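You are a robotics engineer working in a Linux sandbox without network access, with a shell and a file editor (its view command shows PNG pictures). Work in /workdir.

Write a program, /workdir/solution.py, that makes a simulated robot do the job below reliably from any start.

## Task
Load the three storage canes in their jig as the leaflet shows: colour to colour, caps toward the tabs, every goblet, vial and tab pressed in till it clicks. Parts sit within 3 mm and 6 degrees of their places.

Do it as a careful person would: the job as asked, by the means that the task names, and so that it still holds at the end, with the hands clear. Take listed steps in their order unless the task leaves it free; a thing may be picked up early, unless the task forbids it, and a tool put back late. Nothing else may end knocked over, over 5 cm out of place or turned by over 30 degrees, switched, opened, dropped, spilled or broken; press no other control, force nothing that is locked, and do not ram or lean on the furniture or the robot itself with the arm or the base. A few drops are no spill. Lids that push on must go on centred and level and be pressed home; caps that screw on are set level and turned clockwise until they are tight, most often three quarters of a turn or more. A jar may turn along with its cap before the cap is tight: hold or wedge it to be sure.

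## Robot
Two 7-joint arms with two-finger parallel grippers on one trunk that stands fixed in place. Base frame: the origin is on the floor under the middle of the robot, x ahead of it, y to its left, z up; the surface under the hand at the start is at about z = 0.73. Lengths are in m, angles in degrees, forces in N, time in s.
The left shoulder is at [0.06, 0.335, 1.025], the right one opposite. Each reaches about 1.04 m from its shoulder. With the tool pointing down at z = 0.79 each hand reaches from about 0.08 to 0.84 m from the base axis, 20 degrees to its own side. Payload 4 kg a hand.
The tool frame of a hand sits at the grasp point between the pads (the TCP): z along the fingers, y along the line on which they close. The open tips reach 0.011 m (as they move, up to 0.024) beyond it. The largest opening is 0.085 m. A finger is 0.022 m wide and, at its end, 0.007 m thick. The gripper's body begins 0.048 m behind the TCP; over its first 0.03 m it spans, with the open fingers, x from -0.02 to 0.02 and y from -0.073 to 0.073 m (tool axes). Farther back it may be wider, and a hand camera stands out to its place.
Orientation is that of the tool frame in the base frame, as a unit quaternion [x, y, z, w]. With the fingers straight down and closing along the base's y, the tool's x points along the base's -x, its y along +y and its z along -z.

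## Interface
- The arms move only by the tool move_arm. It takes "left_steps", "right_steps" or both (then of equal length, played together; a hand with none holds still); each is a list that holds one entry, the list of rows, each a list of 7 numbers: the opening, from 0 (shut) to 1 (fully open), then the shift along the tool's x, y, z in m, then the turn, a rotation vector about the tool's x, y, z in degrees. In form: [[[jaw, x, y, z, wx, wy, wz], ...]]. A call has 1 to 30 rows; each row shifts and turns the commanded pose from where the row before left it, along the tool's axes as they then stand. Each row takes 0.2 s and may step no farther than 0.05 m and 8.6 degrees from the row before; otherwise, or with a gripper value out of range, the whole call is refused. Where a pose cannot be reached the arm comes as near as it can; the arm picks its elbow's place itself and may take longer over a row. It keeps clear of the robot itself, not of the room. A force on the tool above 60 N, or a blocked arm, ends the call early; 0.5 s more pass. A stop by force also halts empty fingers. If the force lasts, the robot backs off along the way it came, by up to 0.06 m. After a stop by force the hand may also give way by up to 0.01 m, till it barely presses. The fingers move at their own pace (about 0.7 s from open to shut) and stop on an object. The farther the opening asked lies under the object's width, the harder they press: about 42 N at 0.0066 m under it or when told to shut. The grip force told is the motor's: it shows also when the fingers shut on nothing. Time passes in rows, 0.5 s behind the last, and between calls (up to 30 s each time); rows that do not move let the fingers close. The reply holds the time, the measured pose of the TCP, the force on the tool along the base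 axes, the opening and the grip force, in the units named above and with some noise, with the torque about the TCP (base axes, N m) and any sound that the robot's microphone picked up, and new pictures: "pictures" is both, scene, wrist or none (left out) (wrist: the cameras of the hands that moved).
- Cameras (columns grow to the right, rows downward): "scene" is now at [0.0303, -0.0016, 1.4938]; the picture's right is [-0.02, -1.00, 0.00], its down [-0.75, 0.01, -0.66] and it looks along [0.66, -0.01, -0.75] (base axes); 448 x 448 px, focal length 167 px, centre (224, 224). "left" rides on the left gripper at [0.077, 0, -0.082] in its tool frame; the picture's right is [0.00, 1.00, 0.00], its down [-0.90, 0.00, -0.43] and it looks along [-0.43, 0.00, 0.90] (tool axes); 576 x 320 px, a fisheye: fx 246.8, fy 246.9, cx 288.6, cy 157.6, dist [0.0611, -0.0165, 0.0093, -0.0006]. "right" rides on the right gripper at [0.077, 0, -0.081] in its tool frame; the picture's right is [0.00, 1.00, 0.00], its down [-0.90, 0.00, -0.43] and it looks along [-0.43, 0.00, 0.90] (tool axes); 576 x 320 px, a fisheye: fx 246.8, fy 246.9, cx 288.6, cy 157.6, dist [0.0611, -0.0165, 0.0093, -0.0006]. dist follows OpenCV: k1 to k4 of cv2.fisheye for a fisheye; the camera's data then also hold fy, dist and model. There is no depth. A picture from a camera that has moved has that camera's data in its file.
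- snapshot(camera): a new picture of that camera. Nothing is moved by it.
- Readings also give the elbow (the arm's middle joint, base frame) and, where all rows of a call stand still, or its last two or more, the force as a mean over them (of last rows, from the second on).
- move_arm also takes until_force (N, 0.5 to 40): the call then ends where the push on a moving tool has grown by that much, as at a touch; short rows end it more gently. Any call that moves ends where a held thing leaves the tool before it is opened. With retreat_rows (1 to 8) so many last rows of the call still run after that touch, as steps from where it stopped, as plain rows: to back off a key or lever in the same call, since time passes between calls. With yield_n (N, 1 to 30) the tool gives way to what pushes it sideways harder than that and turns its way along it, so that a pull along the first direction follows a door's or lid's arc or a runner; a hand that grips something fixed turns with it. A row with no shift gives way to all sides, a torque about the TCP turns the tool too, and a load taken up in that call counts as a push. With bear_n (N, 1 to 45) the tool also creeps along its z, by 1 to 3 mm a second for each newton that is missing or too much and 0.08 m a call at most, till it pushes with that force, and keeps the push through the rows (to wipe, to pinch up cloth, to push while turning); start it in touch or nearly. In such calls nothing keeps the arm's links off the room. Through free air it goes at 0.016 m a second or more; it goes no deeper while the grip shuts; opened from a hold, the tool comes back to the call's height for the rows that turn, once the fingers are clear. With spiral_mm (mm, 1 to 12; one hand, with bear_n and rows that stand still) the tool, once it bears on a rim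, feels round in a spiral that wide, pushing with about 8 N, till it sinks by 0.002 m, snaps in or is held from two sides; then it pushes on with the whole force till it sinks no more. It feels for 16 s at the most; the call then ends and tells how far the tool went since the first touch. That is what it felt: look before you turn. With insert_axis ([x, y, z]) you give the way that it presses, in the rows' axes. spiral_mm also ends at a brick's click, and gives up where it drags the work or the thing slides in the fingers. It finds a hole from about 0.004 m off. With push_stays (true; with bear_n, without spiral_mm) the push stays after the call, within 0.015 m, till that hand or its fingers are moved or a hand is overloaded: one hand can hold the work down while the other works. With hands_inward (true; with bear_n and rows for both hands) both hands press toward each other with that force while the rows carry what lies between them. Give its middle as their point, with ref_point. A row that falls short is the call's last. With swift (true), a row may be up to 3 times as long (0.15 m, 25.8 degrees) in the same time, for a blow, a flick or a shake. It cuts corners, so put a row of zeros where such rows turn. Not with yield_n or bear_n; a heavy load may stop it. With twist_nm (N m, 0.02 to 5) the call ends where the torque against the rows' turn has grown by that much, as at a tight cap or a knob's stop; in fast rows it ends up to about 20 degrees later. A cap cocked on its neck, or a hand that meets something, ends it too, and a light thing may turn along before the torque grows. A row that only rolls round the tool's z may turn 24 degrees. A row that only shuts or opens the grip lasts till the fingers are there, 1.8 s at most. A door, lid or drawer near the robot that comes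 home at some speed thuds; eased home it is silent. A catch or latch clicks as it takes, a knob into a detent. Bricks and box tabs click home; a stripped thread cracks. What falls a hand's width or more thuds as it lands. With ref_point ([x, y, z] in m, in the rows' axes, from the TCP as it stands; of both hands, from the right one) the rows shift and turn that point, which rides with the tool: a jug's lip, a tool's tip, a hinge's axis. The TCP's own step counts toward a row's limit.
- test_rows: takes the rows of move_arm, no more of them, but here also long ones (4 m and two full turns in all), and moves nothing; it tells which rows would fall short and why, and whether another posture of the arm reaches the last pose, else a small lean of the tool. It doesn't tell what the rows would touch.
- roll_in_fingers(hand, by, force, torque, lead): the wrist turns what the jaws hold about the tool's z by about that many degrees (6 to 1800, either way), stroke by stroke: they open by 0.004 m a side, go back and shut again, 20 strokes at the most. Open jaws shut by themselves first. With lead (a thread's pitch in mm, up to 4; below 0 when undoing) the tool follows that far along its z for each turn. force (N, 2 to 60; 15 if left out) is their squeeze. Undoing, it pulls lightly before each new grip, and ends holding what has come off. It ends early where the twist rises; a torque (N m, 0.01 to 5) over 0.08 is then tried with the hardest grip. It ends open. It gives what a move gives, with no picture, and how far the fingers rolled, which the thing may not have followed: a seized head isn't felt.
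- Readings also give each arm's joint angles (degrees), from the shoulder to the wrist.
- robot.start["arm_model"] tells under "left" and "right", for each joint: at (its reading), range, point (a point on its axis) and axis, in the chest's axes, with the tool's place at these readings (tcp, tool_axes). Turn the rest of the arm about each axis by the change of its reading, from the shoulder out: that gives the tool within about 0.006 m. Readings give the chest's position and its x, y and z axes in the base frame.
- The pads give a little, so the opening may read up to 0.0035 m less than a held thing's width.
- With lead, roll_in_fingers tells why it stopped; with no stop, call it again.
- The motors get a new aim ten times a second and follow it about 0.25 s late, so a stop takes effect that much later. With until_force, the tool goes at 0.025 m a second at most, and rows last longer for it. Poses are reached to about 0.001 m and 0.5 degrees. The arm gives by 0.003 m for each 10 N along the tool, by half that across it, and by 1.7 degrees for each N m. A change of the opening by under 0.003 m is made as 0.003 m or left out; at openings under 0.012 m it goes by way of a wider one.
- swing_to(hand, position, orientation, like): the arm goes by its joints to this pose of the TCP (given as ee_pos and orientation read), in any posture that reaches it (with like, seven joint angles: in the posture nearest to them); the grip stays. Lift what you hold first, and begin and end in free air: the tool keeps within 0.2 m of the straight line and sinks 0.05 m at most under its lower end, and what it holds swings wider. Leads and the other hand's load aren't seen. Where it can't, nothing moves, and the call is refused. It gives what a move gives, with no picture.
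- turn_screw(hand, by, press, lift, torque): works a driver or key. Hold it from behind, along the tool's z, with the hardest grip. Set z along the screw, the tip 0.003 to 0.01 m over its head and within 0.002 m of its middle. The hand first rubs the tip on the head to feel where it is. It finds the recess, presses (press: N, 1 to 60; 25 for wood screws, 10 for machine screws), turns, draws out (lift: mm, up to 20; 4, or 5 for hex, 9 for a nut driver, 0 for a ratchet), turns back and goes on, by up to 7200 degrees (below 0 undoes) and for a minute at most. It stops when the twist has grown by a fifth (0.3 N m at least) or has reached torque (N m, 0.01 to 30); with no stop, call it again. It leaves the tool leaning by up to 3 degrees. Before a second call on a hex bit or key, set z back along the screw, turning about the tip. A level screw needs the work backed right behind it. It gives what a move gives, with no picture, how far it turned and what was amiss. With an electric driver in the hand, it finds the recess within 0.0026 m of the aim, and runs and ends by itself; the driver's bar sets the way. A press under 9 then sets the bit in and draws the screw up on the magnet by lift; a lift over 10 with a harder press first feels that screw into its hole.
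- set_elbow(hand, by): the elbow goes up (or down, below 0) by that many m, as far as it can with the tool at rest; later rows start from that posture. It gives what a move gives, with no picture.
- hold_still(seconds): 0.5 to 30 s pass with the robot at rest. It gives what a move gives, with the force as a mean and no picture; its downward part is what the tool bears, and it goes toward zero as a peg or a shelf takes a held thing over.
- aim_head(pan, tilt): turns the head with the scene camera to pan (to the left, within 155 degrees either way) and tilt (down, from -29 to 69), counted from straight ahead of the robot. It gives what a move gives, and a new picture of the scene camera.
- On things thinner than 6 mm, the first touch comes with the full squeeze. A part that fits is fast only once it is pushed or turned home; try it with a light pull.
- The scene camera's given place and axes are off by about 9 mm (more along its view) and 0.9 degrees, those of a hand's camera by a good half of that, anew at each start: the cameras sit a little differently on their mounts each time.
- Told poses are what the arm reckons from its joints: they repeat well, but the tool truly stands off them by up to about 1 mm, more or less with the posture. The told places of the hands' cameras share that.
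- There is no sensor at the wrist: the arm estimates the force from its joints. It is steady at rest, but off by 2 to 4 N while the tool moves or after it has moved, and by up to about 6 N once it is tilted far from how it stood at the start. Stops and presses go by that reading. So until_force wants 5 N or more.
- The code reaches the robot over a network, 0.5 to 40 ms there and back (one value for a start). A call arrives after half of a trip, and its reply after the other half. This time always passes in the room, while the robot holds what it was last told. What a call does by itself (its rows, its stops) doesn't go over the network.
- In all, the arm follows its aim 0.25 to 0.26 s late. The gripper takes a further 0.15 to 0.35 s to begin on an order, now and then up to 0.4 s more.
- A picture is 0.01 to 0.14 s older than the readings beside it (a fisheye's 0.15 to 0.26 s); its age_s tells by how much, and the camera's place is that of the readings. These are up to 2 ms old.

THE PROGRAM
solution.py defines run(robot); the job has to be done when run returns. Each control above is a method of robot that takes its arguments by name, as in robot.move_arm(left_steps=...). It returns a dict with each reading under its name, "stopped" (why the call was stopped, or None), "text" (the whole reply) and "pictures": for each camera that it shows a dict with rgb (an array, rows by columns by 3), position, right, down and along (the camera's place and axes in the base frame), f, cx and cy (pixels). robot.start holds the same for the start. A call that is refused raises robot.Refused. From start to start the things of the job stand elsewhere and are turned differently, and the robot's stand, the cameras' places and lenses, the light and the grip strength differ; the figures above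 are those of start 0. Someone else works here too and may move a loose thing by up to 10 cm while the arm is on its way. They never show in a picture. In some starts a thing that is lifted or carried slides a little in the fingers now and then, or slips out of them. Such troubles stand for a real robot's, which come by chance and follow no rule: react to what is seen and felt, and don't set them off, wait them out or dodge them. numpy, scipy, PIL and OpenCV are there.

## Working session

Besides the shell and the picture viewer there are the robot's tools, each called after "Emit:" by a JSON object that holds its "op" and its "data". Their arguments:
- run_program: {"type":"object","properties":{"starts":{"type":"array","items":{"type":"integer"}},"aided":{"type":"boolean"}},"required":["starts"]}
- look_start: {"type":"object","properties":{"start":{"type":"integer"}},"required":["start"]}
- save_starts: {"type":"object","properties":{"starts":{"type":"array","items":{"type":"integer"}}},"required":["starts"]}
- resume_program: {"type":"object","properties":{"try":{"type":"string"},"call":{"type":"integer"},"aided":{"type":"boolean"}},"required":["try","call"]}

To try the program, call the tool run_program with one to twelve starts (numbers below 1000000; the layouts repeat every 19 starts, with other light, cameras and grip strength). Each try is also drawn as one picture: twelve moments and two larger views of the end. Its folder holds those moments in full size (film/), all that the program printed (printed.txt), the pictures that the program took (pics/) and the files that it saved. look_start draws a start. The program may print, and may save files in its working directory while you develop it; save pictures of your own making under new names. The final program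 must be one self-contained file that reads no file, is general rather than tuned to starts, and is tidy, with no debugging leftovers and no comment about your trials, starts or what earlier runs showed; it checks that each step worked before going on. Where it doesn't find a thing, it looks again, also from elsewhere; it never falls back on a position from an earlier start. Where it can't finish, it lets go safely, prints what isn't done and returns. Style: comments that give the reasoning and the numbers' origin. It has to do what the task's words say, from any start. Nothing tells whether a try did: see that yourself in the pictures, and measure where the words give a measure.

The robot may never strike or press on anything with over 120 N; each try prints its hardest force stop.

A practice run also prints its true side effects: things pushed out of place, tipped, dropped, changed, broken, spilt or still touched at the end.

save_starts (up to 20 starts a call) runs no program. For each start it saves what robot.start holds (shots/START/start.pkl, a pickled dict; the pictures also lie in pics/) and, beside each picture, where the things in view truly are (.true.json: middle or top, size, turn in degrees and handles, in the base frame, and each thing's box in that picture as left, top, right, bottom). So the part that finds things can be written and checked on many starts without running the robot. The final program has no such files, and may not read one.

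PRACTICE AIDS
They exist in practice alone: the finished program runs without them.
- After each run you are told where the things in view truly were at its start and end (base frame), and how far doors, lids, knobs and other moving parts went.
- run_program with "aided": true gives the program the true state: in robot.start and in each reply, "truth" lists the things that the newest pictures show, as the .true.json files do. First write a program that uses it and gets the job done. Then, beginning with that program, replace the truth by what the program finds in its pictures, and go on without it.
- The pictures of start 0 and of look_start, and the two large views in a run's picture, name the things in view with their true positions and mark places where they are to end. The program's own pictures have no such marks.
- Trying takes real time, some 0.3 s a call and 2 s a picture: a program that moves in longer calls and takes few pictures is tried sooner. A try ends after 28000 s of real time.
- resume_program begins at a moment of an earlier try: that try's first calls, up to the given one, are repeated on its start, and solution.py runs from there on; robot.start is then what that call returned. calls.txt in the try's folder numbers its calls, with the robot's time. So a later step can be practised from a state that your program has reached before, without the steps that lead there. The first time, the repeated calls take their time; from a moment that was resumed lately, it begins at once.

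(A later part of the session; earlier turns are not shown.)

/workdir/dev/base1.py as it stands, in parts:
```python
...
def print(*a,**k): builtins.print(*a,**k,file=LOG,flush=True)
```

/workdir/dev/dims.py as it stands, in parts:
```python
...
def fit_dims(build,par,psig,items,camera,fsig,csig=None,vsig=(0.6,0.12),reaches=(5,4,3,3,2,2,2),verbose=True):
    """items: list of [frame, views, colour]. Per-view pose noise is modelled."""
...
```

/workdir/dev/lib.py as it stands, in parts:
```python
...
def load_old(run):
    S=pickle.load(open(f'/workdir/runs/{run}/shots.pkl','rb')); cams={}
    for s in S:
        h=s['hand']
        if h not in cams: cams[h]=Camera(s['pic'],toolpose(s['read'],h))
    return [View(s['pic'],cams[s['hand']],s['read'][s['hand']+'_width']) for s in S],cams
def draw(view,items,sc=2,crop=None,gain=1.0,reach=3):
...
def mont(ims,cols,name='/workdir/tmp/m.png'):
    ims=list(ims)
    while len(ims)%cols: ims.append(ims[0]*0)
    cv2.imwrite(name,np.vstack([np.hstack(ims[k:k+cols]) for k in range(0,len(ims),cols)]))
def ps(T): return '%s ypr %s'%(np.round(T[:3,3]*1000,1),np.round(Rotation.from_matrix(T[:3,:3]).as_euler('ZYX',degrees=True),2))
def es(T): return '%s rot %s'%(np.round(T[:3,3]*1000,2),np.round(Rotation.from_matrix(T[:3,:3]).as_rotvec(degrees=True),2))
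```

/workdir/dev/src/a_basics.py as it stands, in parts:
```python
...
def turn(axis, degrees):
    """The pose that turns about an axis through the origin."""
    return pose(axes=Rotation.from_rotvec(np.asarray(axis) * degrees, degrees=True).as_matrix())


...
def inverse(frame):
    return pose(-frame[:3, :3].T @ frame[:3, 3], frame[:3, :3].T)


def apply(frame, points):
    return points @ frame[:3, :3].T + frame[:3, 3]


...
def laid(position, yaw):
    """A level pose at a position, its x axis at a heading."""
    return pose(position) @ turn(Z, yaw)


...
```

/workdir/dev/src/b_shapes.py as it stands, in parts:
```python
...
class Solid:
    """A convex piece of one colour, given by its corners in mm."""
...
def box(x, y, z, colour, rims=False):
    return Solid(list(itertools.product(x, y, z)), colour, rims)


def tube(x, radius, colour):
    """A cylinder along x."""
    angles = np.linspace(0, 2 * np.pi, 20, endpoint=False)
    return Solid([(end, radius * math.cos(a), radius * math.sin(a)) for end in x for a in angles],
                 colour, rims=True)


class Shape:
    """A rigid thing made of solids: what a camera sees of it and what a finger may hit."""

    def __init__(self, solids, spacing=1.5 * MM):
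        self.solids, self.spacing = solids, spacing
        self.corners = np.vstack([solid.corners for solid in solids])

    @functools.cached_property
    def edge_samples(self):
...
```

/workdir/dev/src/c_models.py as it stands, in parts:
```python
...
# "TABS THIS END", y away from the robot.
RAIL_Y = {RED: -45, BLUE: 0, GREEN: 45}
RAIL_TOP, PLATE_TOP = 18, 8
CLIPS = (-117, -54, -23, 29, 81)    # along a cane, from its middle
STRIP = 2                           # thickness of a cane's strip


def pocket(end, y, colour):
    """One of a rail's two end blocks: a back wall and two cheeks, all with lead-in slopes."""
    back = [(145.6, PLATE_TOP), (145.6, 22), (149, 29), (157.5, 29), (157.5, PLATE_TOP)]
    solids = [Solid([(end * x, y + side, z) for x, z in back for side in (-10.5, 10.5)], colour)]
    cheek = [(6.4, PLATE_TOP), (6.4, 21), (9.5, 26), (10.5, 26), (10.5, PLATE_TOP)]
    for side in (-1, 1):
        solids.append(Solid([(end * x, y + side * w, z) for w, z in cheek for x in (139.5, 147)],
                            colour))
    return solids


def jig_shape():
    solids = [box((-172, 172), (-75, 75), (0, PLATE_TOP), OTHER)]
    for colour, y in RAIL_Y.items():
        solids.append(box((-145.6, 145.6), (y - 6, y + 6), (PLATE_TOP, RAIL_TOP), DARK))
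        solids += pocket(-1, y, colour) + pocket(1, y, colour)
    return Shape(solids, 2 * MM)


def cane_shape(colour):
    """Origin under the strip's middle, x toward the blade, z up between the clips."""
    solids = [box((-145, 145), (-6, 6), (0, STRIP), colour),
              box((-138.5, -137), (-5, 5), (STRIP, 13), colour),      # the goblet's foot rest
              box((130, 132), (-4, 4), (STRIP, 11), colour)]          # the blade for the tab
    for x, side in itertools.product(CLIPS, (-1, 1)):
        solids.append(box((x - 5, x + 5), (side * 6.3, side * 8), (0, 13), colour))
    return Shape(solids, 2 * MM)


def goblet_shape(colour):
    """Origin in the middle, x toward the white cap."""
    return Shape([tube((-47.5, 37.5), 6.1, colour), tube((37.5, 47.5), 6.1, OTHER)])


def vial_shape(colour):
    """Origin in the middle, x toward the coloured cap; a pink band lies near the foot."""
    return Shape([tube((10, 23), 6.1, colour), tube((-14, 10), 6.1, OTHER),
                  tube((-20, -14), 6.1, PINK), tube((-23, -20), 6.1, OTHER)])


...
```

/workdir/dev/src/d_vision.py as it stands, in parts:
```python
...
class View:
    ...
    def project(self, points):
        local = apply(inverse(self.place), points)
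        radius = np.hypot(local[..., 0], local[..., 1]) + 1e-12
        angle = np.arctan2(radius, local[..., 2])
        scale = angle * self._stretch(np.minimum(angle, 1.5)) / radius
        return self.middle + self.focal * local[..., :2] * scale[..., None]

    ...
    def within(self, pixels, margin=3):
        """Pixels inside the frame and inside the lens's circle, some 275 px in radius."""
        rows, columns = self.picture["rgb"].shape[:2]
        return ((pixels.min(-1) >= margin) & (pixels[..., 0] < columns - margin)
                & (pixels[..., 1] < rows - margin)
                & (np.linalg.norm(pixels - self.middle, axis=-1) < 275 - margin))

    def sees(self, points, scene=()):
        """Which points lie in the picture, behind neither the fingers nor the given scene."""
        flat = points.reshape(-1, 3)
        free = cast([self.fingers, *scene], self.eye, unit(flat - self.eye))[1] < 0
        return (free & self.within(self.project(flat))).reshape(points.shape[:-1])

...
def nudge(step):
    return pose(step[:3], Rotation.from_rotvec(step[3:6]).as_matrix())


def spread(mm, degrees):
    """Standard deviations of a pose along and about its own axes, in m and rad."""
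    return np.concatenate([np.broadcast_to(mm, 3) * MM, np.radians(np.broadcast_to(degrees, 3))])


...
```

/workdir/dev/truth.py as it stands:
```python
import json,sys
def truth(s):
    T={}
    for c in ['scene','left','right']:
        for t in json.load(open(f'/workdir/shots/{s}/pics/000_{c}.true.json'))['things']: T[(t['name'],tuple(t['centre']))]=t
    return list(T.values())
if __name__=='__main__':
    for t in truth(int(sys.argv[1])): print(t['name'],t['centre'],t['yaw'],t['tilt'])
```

View /workdir/tmp/m.png

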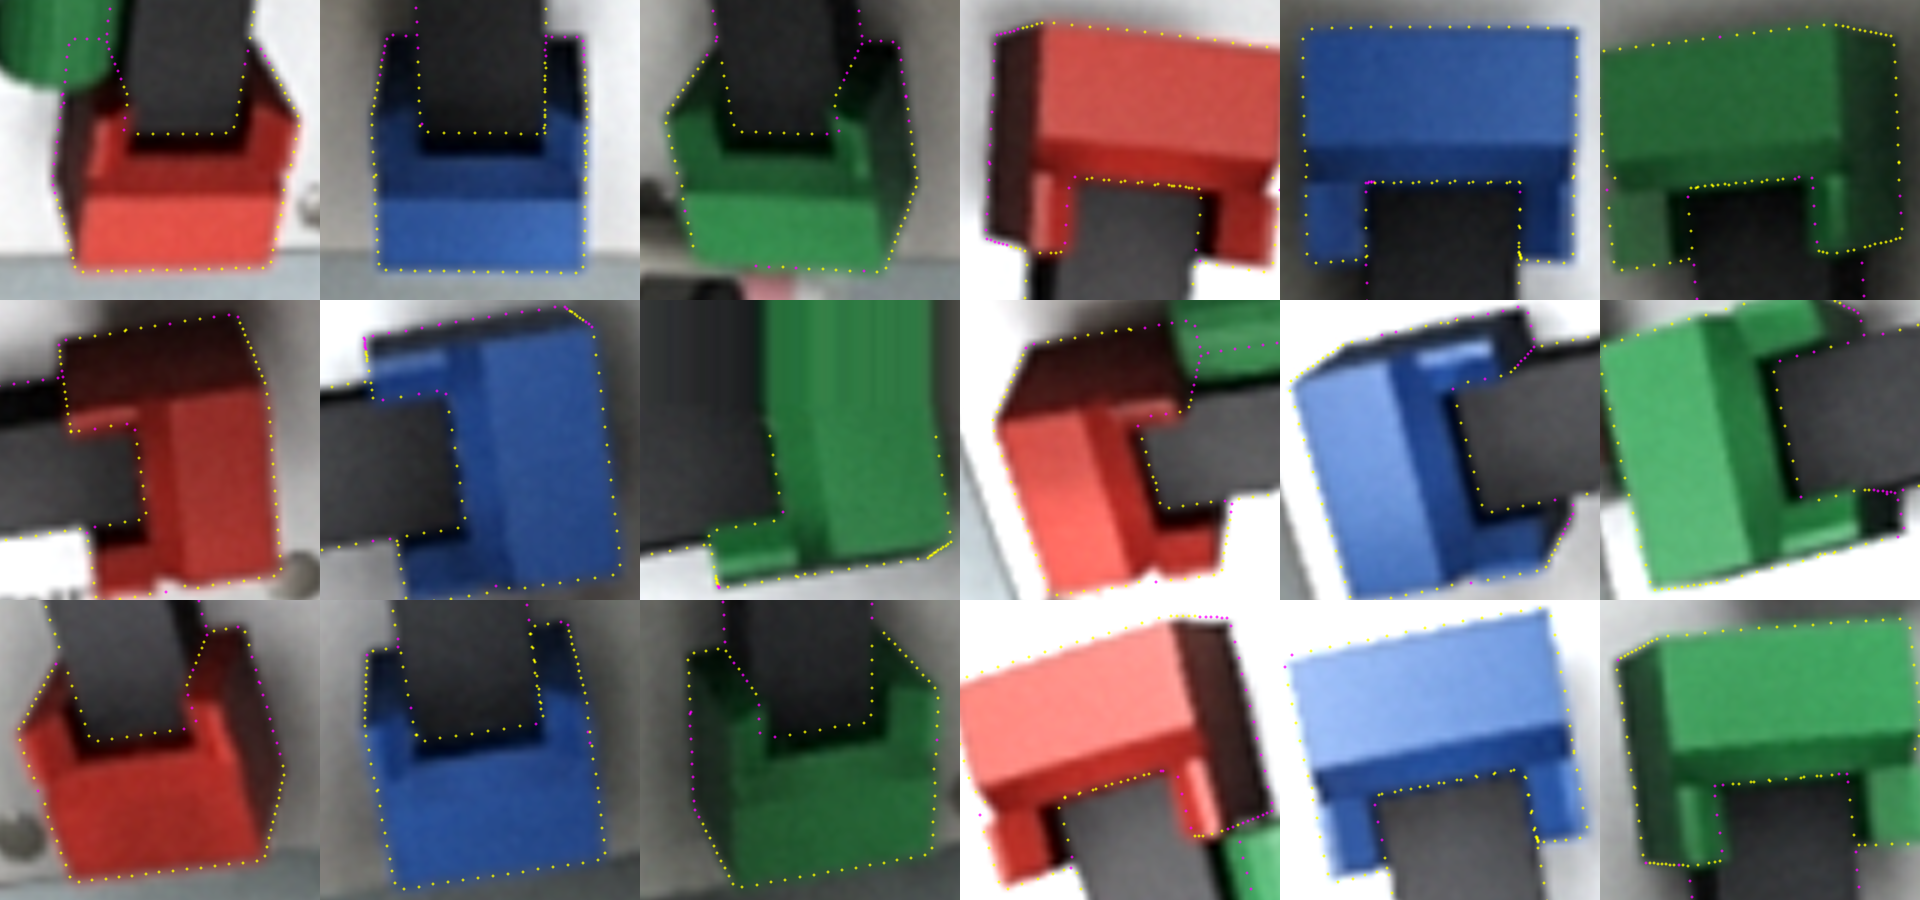

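```bash
cd /workdir; python3 - <<'E'
import re
s=open('dev/src/c_models.py').read()
s=s.replace("RAIL_Y = {RED: -45, BLUE: 0, GREEN: 45}","RAIL_Y = {RED: -46, BLUE: 0, GREEN: 46}")
s=s.replace("back = [(145.6, PLATE_TOP), (145.6, 22), (149, 29), (157.5, 29), (157.5, PLATE_TOP)]","back = [(145.6, PLATE_TOP), (145.6, 21.8), (148.7, 25.3), (157.6, 25.3), (157.6, PLATE_TOP)]")
s=s.replace("for side in (-10.5, 10.5)]","for side in (-10.3, 10.3)]")
s=s.replace("cheek = [(6.4, PLATE_TOP), (6.4, 21), (9.5, 26), (10.5, 26), (10.5, PLATE_TOP)]","cheek = [(6.4, PLATE_TOP), (6.4, 21.8), (9, 25.3), (10.3, 25.3), (10.3, PLATE_TOP)]")
s=s.replace("(y - 6, y + 6), (PLATE_TOP","(y - 6.3, y + 6.3), (PLATE_TOP")
open('dev/src/c_models.py','w').write(s)
E
cat > tmp/c1.py <<'E'
exec(open('/workdir/dev/dims.py').read())
def build(p,colour):
    s=[box((-p['l0'],p['l1']),(-p['w'],p['w']),(0,p['t']),colour),
       box((p['f0'],p['f1']),(-p['fw'],p['fw']),(p['t'],p['fh']),colour),
       box((p['b0'],p['b1']),(-p['bw'],p['bw']),(p['t'],p['bh']),colour)]
    for k in range(5):
        for side in(-1,1):
            x=p['c%d'%k]; s.append(box((x-p['cl'],x+p['cl']),(side*p['ci'],side*p['co']),(p['cz'],p['ch']),colour))
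    return Shape(s,1.2*MM)
par=dict(l0=145,l1=145,w=6,t=2,f0=-138.5,f1=-137,fw=5,fh=13,b0=130,b1=132,bw=4,bh=11,c0=-117,c1=-54,c2=-23,c3=29,c4=81,cl=5,ci=6.3,co=8,cz=0.01,ch=13)
psig={k:1.5 for k in par}; psig['l0']=psig['l1']=0.01
V,c=load_old('004_start0'); cam=c['right']
V3,c3=load_old('003_start0')
for v in V3: v.camera=cam
vs=V[10:22]+V3[10:13]
cam.error=nudge(np.array([-2.18e-3,-1.3e-3,6.09e-3,*np.radians([0.02,-0.07,-0.49])]))
items=[[laid((x+0.001,-0.0503,0.742),-90),vs,col] for x,col in ((0.73,BLUE),(0.77,GREEN),(0.81,RED))]
par=fit_dims(build,par,psig,items,cam,spread((5,5,2),(1,.2,2)),verbose=False)
print({k:round(float(v),2) for k,v in par.items()})
for it in items: print(ps(it[0]))
for v in vs: print(es(inverse(v.told0)@v.told))
ims=[]
for i,xs in ((10,(135,81,110)),(12,(-117,-54,-23)),(17,(135,81,29)),(19,(-135,-117,-54)),(20,(135,81,29)),(21,(135,81,29))):
    for x in xs:
        it=items[0]
        ims.append(draw(V[i],[(build(par,it[2]),it[0])],sc=6,crop=(apply(it[0],np.array([x,0,6])*MM),320,300),gain=1.6,reach=2))
mont(ims,6)
E
python3 tmp/c1.py
```

```text
{'l0': 145.0, 'l1': 145.0, 'w': 5.82, 't': 1.62, 'f0': -138.23, 'f1': -137.21, 'fw': 5.68, 'fh': 11.35, 'b0': 129.98, 'b1': 132.4, 'bw': 3.58, 'bh': 10.28, 'c0': -120.22, 'c1': -56.01, 'c2': -22.92, 'c3': 29.18, 'c4': 81.24, 'cl': 4.87, 'ci': 6.87, 'co': 8.09, 'cz': -0.26, 'ch': 12.31}
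[730.3 -49.8 742.4] ypr [-90.06  -0.09   0.41]
[770.4 -49.9 742.4] ypr [-90.06  -0.08   0.46]
[810.4 -50.  742.5] ypr [-90.1   -0.09   0.89]
[-0.32  0.13  0.05] rot [-0.    0.   -0.01]
[-0.27 -0.09 -0.07] rot [-0.   -0.04  0.04]
[-0.24 -0.42 -0.12] rot [-0.01 -0.06  0.02]
[-0.23  0.17 -0.28] rot [-0.    0.02  0.05]
[-0.14  0.21 -0.16] rot [ 0.01 -0.07  0.02]
[-0.01 -0.18 -0.12] rot [ 0.02 -0.02  0.05]
[-0.2  -0.31  0.08] rot [-0.01 -0.01  0.  ]
[-0.04 -0.01 -0.  ] rot [0.03 0.04 0.05]
[-0.35 -0.04 -0.08] rot [0.08 0.04 0.06]
[-0.28 -0.19  0.27] rot [0.04 0.04 0.08]
[-0.24  0.05 -0.16] rot [-0.03  0.06 -0.05]
[-0.27  0.17 -0.2 ] rot [ 0.    0.12 -0.01]
[ 0.35 -0.43  0.8 ] rot [ 0.04  0.05 -0.04]
[-0.17  0.38 -0.51] rot [-0.11  0.02  0.09]
[ 0.13 -0.31  0.11] rot [-0.11  0.01  0.05]
```

View /workdir/tmp/m.png

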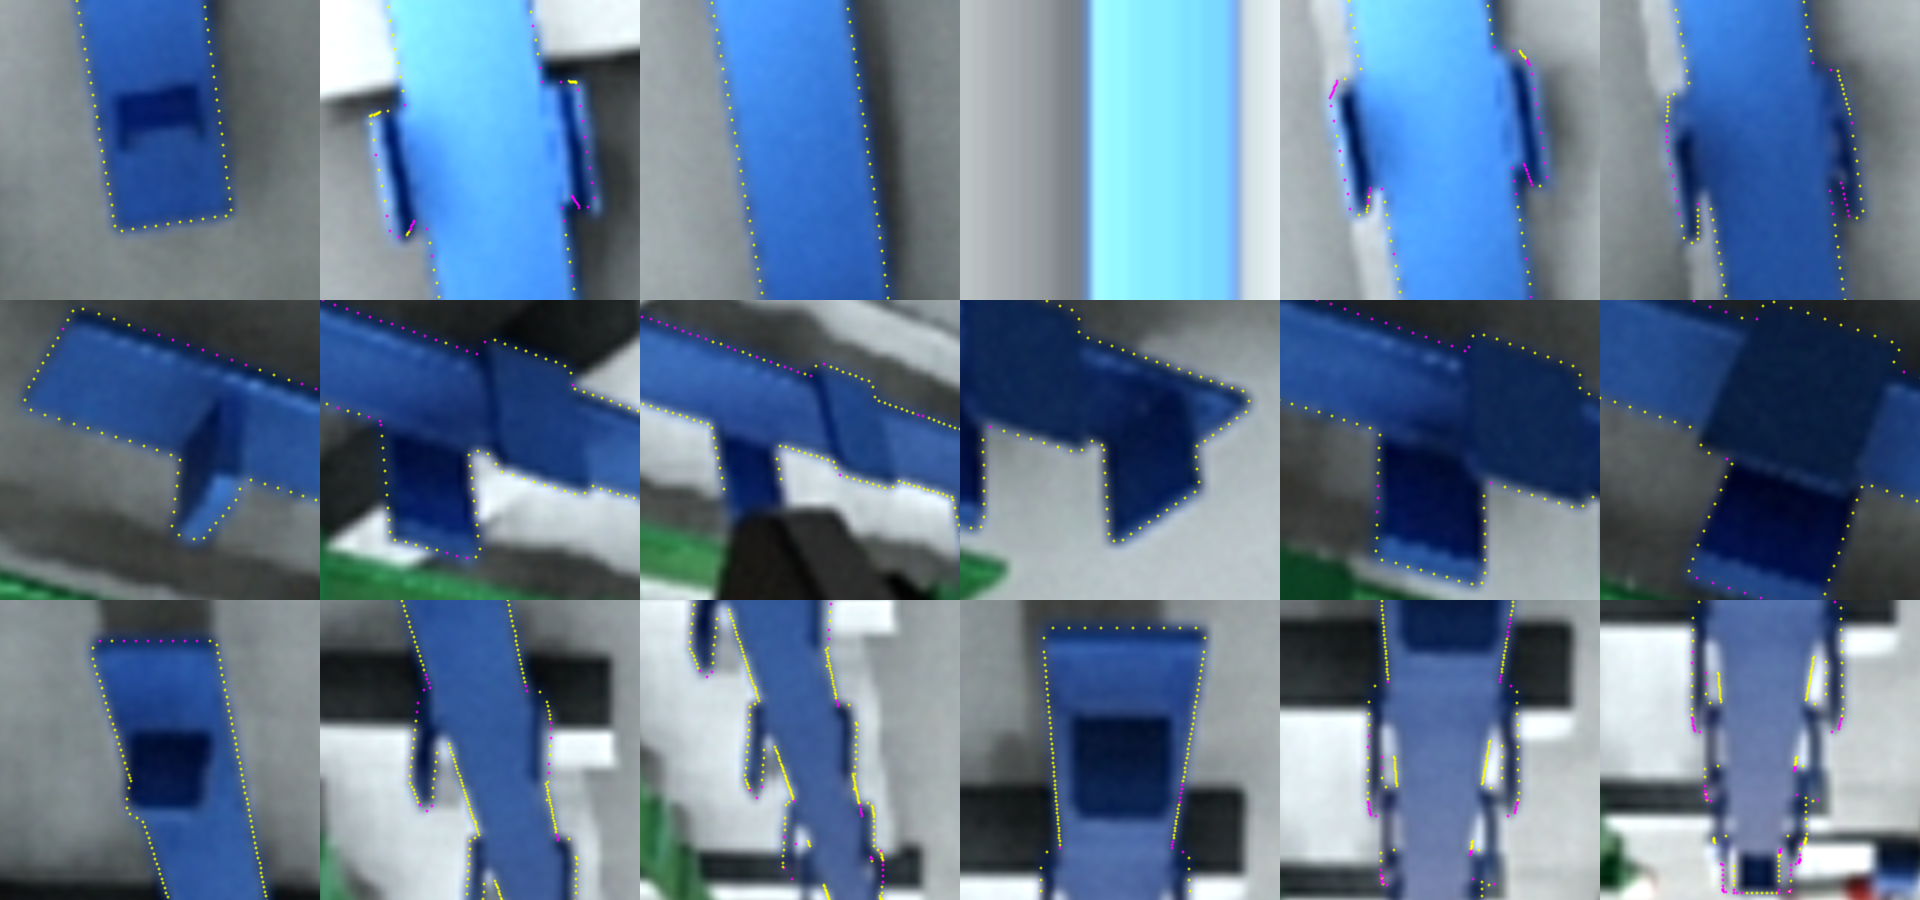

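```bash
cd /workdir; python3 dev/truth.py 0; cat > tmp/t1.py <<'E'
exec(open('/workdir/dev/dims.py').read())
sys.path.insert(0,'/workdir/dev'); from truth import truth
V,c=load_old('004_start0'); cam=c['right']
V3,c3=load_old('003_start0')
for v in V3: v.camera=cam
cam.error=nudge(np.array([-2.18e-3,-1.3e-3,6.09e-3,*np.radians([0.02,-0.07,-0.49])]))
allv=V[:27]+V3[10:19]
C={'red':RED,'blue':BLUE,'green':GREEN}
ims=[]
def items_for(word,kind,z=None):
    out=[]
    for t in truth(0):
        if word in t['name'] and (t['tilt']==0 or kind=='tab'):
            col=C[t['name'].split()[0]]; p=np.array(t['centre'])
            vs=sorted([v for v in allv if v.sees(p[None])[0] and v.within(v.project(p),25)],key=lambda v:np.linalg.norm(v.eye-p))[:6]
            fr=laid(p,t['yaw'])
            if kind=='tab': fr=fr@turn(Y,-90)
            fr,q=fit(SHAPES[kind,col],fr,vs,spread(3,(0.01,2,3)) if kind!='tab' else spread(3,(10,1,1)))
            print(t['name'],t['centre'],t['yaw'],ps(fr),round(q,2),[round(np.linalg.norm(v.eye-p),2) for v in vs])
            if q>0.3: out.append([fr,vs,col])
    return out
def vial(p,col): return Shape([tube((p['cap'],23),p['rc'],col),tube((p['p1'],p['cap']),6,OTHER),tube((p['p0'],p['p1']),p['rp'],PINK),tube((-23,p['p0']),6,OTHER)],1*MM)
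def gob(p,col): return Shape([tube((-47.5,p['cap']),p['r'],col),tube((p['cap'],47.5),6,OTHER)],1*MM)
def tab(p,col): return Shape([box((-p['a'],p['a']),(-p['b'],p['b']),(-p['c'],p['c']),col),box((-p['la'],p['la']),(-p['lb'],p['lb']),(p['c'],p['c']+0.2),OTHER,rims=True)],0.7*MM)
for word,kind,build,par,fs in (('vial','vial',vial,dict(cap=10,rc=6.1,p1=-14,p0=-20,rp=6.1),spread(2,(0.01,1,3))),('goblet','goblet',gob,dict(cap=37.5,r=6.1),spread(2,(0.01,1,3))),('tab','tab',tab,dict(a=6,b=8,c=8.5,la=5,lb=6.5),spread(2,(5,1,1)))):
    items=items_for(word,kind)
    par=fit_dims(build,par,{k:1 for k in par},items,cam,fs,verbose=False,reaches=(3,2,2,2))
    print({k:round(float(v),2) for k,v in par.items()})
    for it in items: print(ps(it[0]))
    for it in items[:2]:
        for v in it[1][:3]: ims.append(draw(v,[(build(par,it[2]),it[0])],sc=4 if kind!='tab' else 7,crop=(it[0][:3,3],320,300),gain=1.3,reach=2))
mont(ims,6)
E
python3 tmp/t1.py
```

```text
red storage cane [0.81, -0.05, 0.748] -90.0 0
blue storage cane [0.73, -0.05, 0.748] -90.0 0
green storage cane [0.77, -0.05, 0.748] -90.0 0
red straw goblet [0.475, -0.047, 0.736] -49.0 39
red practice vial [0.479, 0.148, 0.736] 131.0 117
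red practice vial [0.702, 0.236, 0.74] -132.0 38
red practice vial [0.36, -0.005, 0.736] 154.0 0
red cane tab [0.507, -0.26, 0.736] 45.0 90
blue straw goblet [0.563, -0.389, 0.739] -112.0 3
blue practice vial [0.675, 0.118, 0.744] -1.0 0
blue practice vial [0.477, 0.267, 0.736] -66.0 0
blue practice vial [0.59, -0.133, 0.744] 97.0 0
blue cane tab [0.695, -0.198, 0.736] -75.0 90
green straw goblet [0.672, -0.045, 0.744] -96.0 0
green practice vial [0.774, 0.231, 0.736] -80.0 0
green practice vial [0.623, -0.064, 0.744] -95.0 0
red practice vial [0.36, -0.005, 0.736] 154.0 [360.   -4.7 735.6] ypr [154.09   0.21   0.  ] 0.82 [np.float64(0.13), np.float64(0.31), np.float64(0.33), np.float64(0.33), np.float64(0.33), np.float64(0.33)]
blue practice vial [0.675, 0.118, 0.744] -1.0 [675.4 118.  744.8] ypr [-0.87  0.72 -0.  ] 0.49 [np.float64(0.13), np.float64(0.18), np.float64(0.21), np.float64(0.22), np.float64(0.23), np.float64(0.25)]
blue practice vial [0.477, 0.267, 0.736] -66.0 [476.7 268.2 734.9] ypr [-65.32  -0.04  -0.01] 0.79 [np.float64(0.43), np.float64(0.59), np.float64(0.62)]
blue practice vial [0.59, -0.133, 0.744] 97.0 [ 590.7 -133.8  745.4] ypr [96.73  1.52 -0.  ] 0.74 [np.float64(0.13), np.float64(0.14), np.float64(0.15), np.float64(0.15), np.float64(0.16), np.float64(0.19)]
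green practice vial [0.774, 0.231, 0.736] -80.0 [775.6 232.4 735.6] ypr [-79.23  -0.01  -0.  ] 0.87 [np.float64(0.32), np.float64(0.37), np.float64(0.47), np.float64(0.53), np.float64(0.55), np.float64(0.62)]
green practice vial [0.623, -0.064, 0.744] -95.0 [623.4 -64.7 744.5] ypr [-95.3   0.1  -0. ] 0.71 [np.float64(0.15), np.float64(0.17), np.float64(0.17), np.float64(0.18), np.float64(0.18), np.float64(0.19)]
{'cap': 10.51, 'rc': 6.19, 'p1': -13.61, 'p0': -19.57, 'rp': 6.21}
[360.4  -4.9 735.9] ypr [154.14   0.3    0.  ]
[675.3 118.1 744.6] ypr [-1.12  0.11 -0.  ]
[476.1 268.6 734.4] ypr [-64.86  -0.08  -0.01]
[ 590.7 -134.   745. ] ypr [96.57  0.45 -0.  ]
[775.5 232.3 735.6] ypr [-79.48  -0.35  -0.  ]
[623.5 -64.7 744.7] ypr [-95.18  -0.17  -0.  ]
green straw goblet [0.672, -0.045, 0.744] -96.0 [672.9 -43.1 744.2] ypr [-96.04  -0.31   0.  ] 0.7 [np.float64(0.1), np.float64(0.14), np.float64(0.14), np.float64(0.16), np.float64(0.17), np.float64(0.18)]
{'cap': 35.03, 'r': 6.15}
[672.8 -45.1 744.1] ypr [-96.    -0.15   0.  ]
red cane tab [0.507, -0.26, 0.736] 45.0 [ 507.7 -259.4  735.5] ypr [ 48.55 -89.    -4.52] 0.73 [np.float64(0.11), np.float64(0.11), np.float64(0.11), np.float64(0.13), np.float64(0.2), np.float64(0.26)]
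blue cane tab [0.695, -0.198, 0.736] -75.0 [ 695.  -197.9  735.7] ypr [146.28 -89.73 115.18] 0.51 [np.float64(0.09), np.float64(0.11), np.float64(0.14), np.float64(0.14), np.float64(0.16), np.float64(0.16)]
{'a': 5.63, 'b': 7.76, 'c': 8.26, 'la': 4.69, 'lb': 6.59}
[ 507.5 -259.6  736.4] ypr [114.   -89.78 -69.52]
[ 695.1 -198.   736.1] ypr [167.34 -89.33  91.85]
```

View /workdir/tmp/m.png

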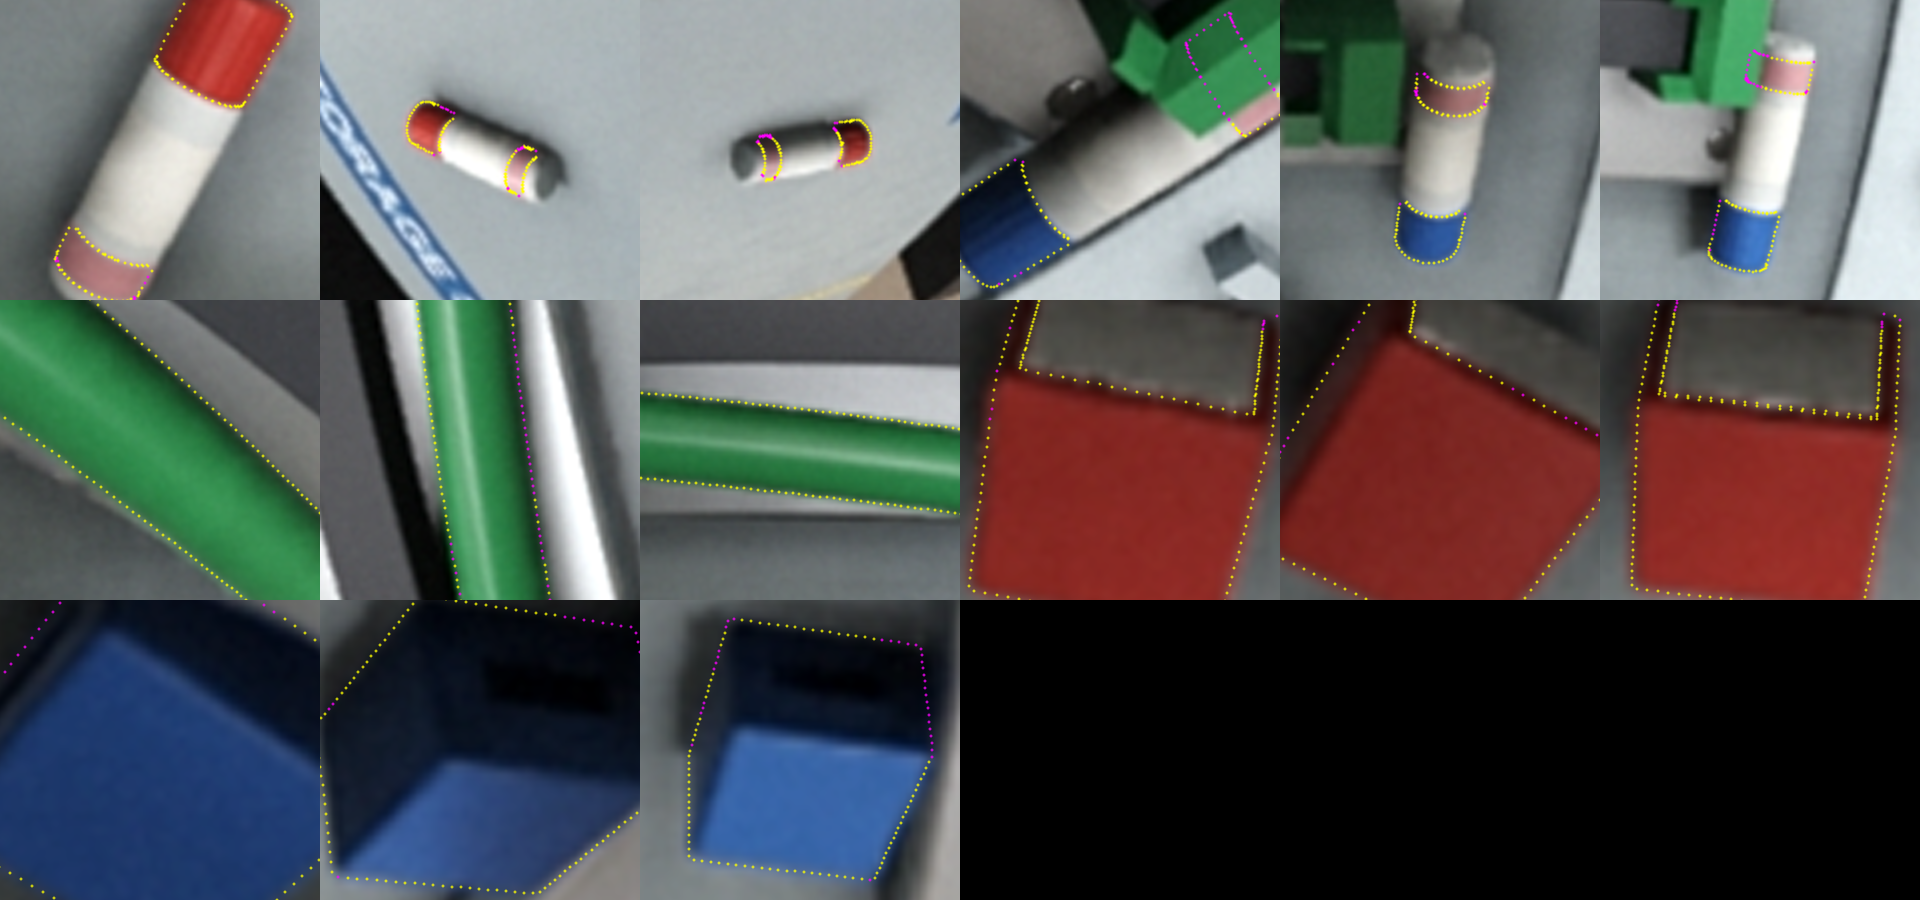

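```bash
cd /workdir; python3 - <<'E'
s=open('dev/src/c_models.py').read()
s=s.replace("CLIPS = (-117, -54, -23, 29, 81)","CLIPS = (-120, -56, -23, 29, 81)")
s=s.replace("box((-138.5, -137), (-5, 5), (STRIP, 13), colour),      #","box((-138.3, -137), (-6, 6), (STRIP, 12), colour),      #")
s=s.replace("box((130, 132), (-4, 4), (STRIP, 11), colour)]          #","box((130, 132.4), (-3.7, 3.7), (STRIP, 11), colour)]    #")
s=s.replace("(side * 6.3, side * 8), (0, 13)","(side * 6.7, side * 8.2), (0, 12.8)")
s=s.replace("Shape([tube((-47.5, 37.5), 6.1, colour), tube((37.5, 47.5), 6.1, OTHER)])","Shape([tube((-47.5, 35), colour), tube((35, 47.5), OTHER)])")
s=s.replace("""Shape([tube((10, 23), 6.1, colour), tube((-14, 10), 6.1, OTHER),
                  tube((-20, -14), 6.1, PINK), tube((-23, -20), 6.1, OTHER)])""","""Shape([tube((10.5, 23), colour), tube((-13.6, 10.5), OTHER),
                  tube((-19.6, -13.6), PINK), tube((-23, -19.6), OTHER)])""")
s=s.replace("STRIP = 2                           # thickness of a cane's strip\n","STRIP = 2                           # thickness of a cane's strip\nRADIUS = 6.2                        # of goblets and vials\n")
s=s.replace('''def pocket(end''','''def tube(x, colour):
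    """A length of goblet or vial, along x."""
    angles = np.linspace(0, 2 * np.pi, 20, endpoint=False)
    return Solid([(end, RADIUS * math.cos(a), RADIUS * math.sin(a)) for end in x for a in angles],
                 colour, rims=True)


def pocket(end''')
open('dev/src/c_models.py','w').write(s)
s=open('dev/src/b_shapes.py').read()
a=s.index("def tube("); b=s.index("class Shape")
s=s[:a]+s[b:]
open('dev/src/b_shapes.py','w').write(s)
E
python3 - <<'E'
import pickle,numpy as np
s=pickle.load(open('/workdir/shots/3/start.pkl','rb'))
print([k for k in s]); 
for h in ('left','right'):
    m=s['arm_model'][h]; print(m)
print(s['text'][:1500])
E
python3 - <<'E'
import pickle
S=pickle.load(open('/workdir/runs/006_start3/shots.pkl','rb'))
print(S[4]['read']['text'][:1200]); print(S[4]['read'].keys()); print(S[4]['text'][:600]); print({k:v for k,v in S[4]['pic'].items() if k!='rgb'})
E
```

```text
['stopped', 'text', 'clock', 'left_ee_pos', 'left_orientation', 'left_force', 'left_moment', 'left_width', 'left_grasp_force', 'left_joint angles', 'left_elbow', 'right_ee_pos', 'right_orientation', 'right_force', 'right_moment', 'right_width', 'right_grasp_force', 'right_joint angles', 'right_elbow', 'chest position', 'chest axes', 'head pan, tilt', 'pictures', 'arm_model']
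{'at': [-10.34, 27.01, -43.02, 77.13, 18.17, 82.74, 148.3], 'range': [[-175.0, 175.0], [-126.0, 126.0], [-175.0, 175.0], [2.0, 145.0], [-175.0, 175.0], [-117.0, 117.0], [-175.0, 175.0]], 'point': [[0.06, 0.33, -0.1284], [0.059, 0.3353, 0.0], [0.1519, 0.3587, 0.1874], [0.2429, 0.3706, 0.3769], [0.4157, 0.2564, 0.3527], [0.505, 0.201, 0.3395], [0.505, 0.2007, 0.172]], 'axis': [[0.0, 0.0, -1.0], [-0.1794, 0.9838, 0.0], [0.4467, 0.0815, 0.891], [0.4668, 0.8283, -0.3098], [0.8436, -0.5222, -0.1252], [0.5263, 0.8503, -0.0004], [0.0008, -0.001, -1.0]], 'slides': [False, False, False, False, False, False, False], 'tcp': [0.5052, 0.2005, 0.03], 'tool_axes': [[-1.0, 0.0009, -0.0008], [0.0009, 1.0, -0.001], [0.0008, -0.001, -1.0]]}
{'at': [-22.19, 27.62, -53.58, 85.54, 22.41, 78.1, 147.14], 'range': [[-175.0, 175.0], [-126.0, 126.0], [-175.0, 175.0], [2.0, 145.0], [-175.0, 175.0], [-117.0, 117.0], [-175.0, 175.0]], 'point': [[0.06, -0.33, -0.1284], [0.058, -0.335, 0.0], [0.1459, -0.3777, 0.1864], [0.2334, -0.4093, 0.3752], [0.402, -0.2934, 0.3347], [0.4889, -0.237, 0.3129], [0.4889, -0.2368, 0.1455]], 'axis': [[0.0, 0.0, 1.0], [0.3776, 0.9259, 0.0], [-0.4293, 0.1751, -0.886], [-0.436, 0.819, 0.3731], [-0.8219, -0.5312, 0.2056], [-0.5428, 0.8399, 0.0001], [-0.0005, -0.0004, 1.0]], 'slides': [False, False, False, False, False, False, False], 'tcp': [0.489, -0.2367, 0.0034], 'tool_axes': [[-1.0, -0.0002, -0.0005], [-0.0002, 1.0, 0.0004], [0.0005, 0.0004, -1.0]]}
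clock: 0.0
left_ee_pos: [0.5052, 0.2004, 1.0549]
left_orientation: [0.0, 1.0, -0.001, 0.0]
left_force: [0.0, 0.0, 0.0]
left_moment: [0.0, 0.0, 0.0]
left_width: 0.0852
left_grasp_force: 0.0
left_joint angles: [-10.3, 27.0, -43.0, 77.1, 18.2, 82.7, 148.3]
left_elbow: [0.243, 0.3709, 1.4021]
right_ee_pos: [0.4892, -0.2368, 1.0282]
right_orientation: [0.0, 1.0, 0.0, 0.0]
right_force: [0.0, 0.0, 0.0]
right_moment: [0.0, 0.0, 0.0]
right_width: 0.0852
right_grasp_force: 0.1
right_joint angles: [-22.2, 27.6, -53.6, 85.5, 22.4, 78.1, 147.1]
right_elbow: [0.233, -0.4089, 1.4]
chest position: [-0.0, 0.0, 1.0249]
chest axes: [[1.0, 0.0, 0.0], [0.0, 1.0, 0.0], [0.0, 0.0, 1.0]]
head pan, tilt: [-0.3, 61.6]
clock: 21.1
left_ee_pos: [0.3502, 0.4504, 1.0503]
left_orientation: [0.707, -0.707, -0.001, 0.001]
left_force: [0.2, 0.0, 0.3]
left_mean force: [0.16, -0.01, 0.25]
left_moment: [0.16, 0.08, -0.01]
left_width: 0.0852
left_grasp_force: 0.1
left_joint angles: [-25.7, 1.8, -3.1, 104.1, 0.1, 74.3, 112.6]
left_elbow: [0.0691, 0.3401, 1.445]
right_ee_pos: [0.5601, -0.0788, 0.7785]
right_orientation: [0.708, 0.706, 0.0, 0.0]
right_force: [-0.2, 0.9, 1.0]
right_mean force: [-0.44, 0.88, 0.94]
right_moment: [-0.04, 0.19, 0.03]
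right_width: 0.016
right_grasp_force: 33.7
right_joint angles: [36.2, 50.7, 17.4, 81.5, -17.5, 50.5, 76.3]
right_elbow: [0.3269, -0.142, 1.2901]
right joints allow a turn about the tool's z of: [280.0, -150.0]
chest position: [-0.0, 0.0, 1.0249]
chest axes: [[1.0, 0.0, 0.0], [0.0, 1.0, 0.0], [0.0, 0.0, 1.0]]
head pan, tilt: [-0.3, 61.6]
dict_keys(['stopped', 'text', 'clock', 'left_ee_pos', 'left_orientation', 'left_force', 'left_mean force', 'left_moment', 'left_width', 'left_grasp_force', 'left_joint angles', 'left_elbow', 'right_ee_pos', 'right_orientation', 'right_force', 'right_mean force', 'right_moment', 'right_width', 'right_grasp_force', 'right_joint angles', 'right_elbow', "right joints allow a turn about the tool's z of", 'chest position', 'chest axes', 'head pan, tilt', 'truth'])
taken
{'position': array([ 0.5603, -0.0016,  0.8588]), 'right': array([ 1.    , -0.0017,  0.0015]), 'down': array([-0.0021, -0.9029,  0.4299]), 'along': array([ 6.000e-04, -4.299e-01, -9.029e-01]), 'f': 246.8, 'cx': 288.6, 'cy': 157.6, 'fy': 246.9, 'dist': array([ 0.0611, -0.0165,  0.0093, -0.0006]), 'model': 'fisheye', 'age_s': 0.175}
```

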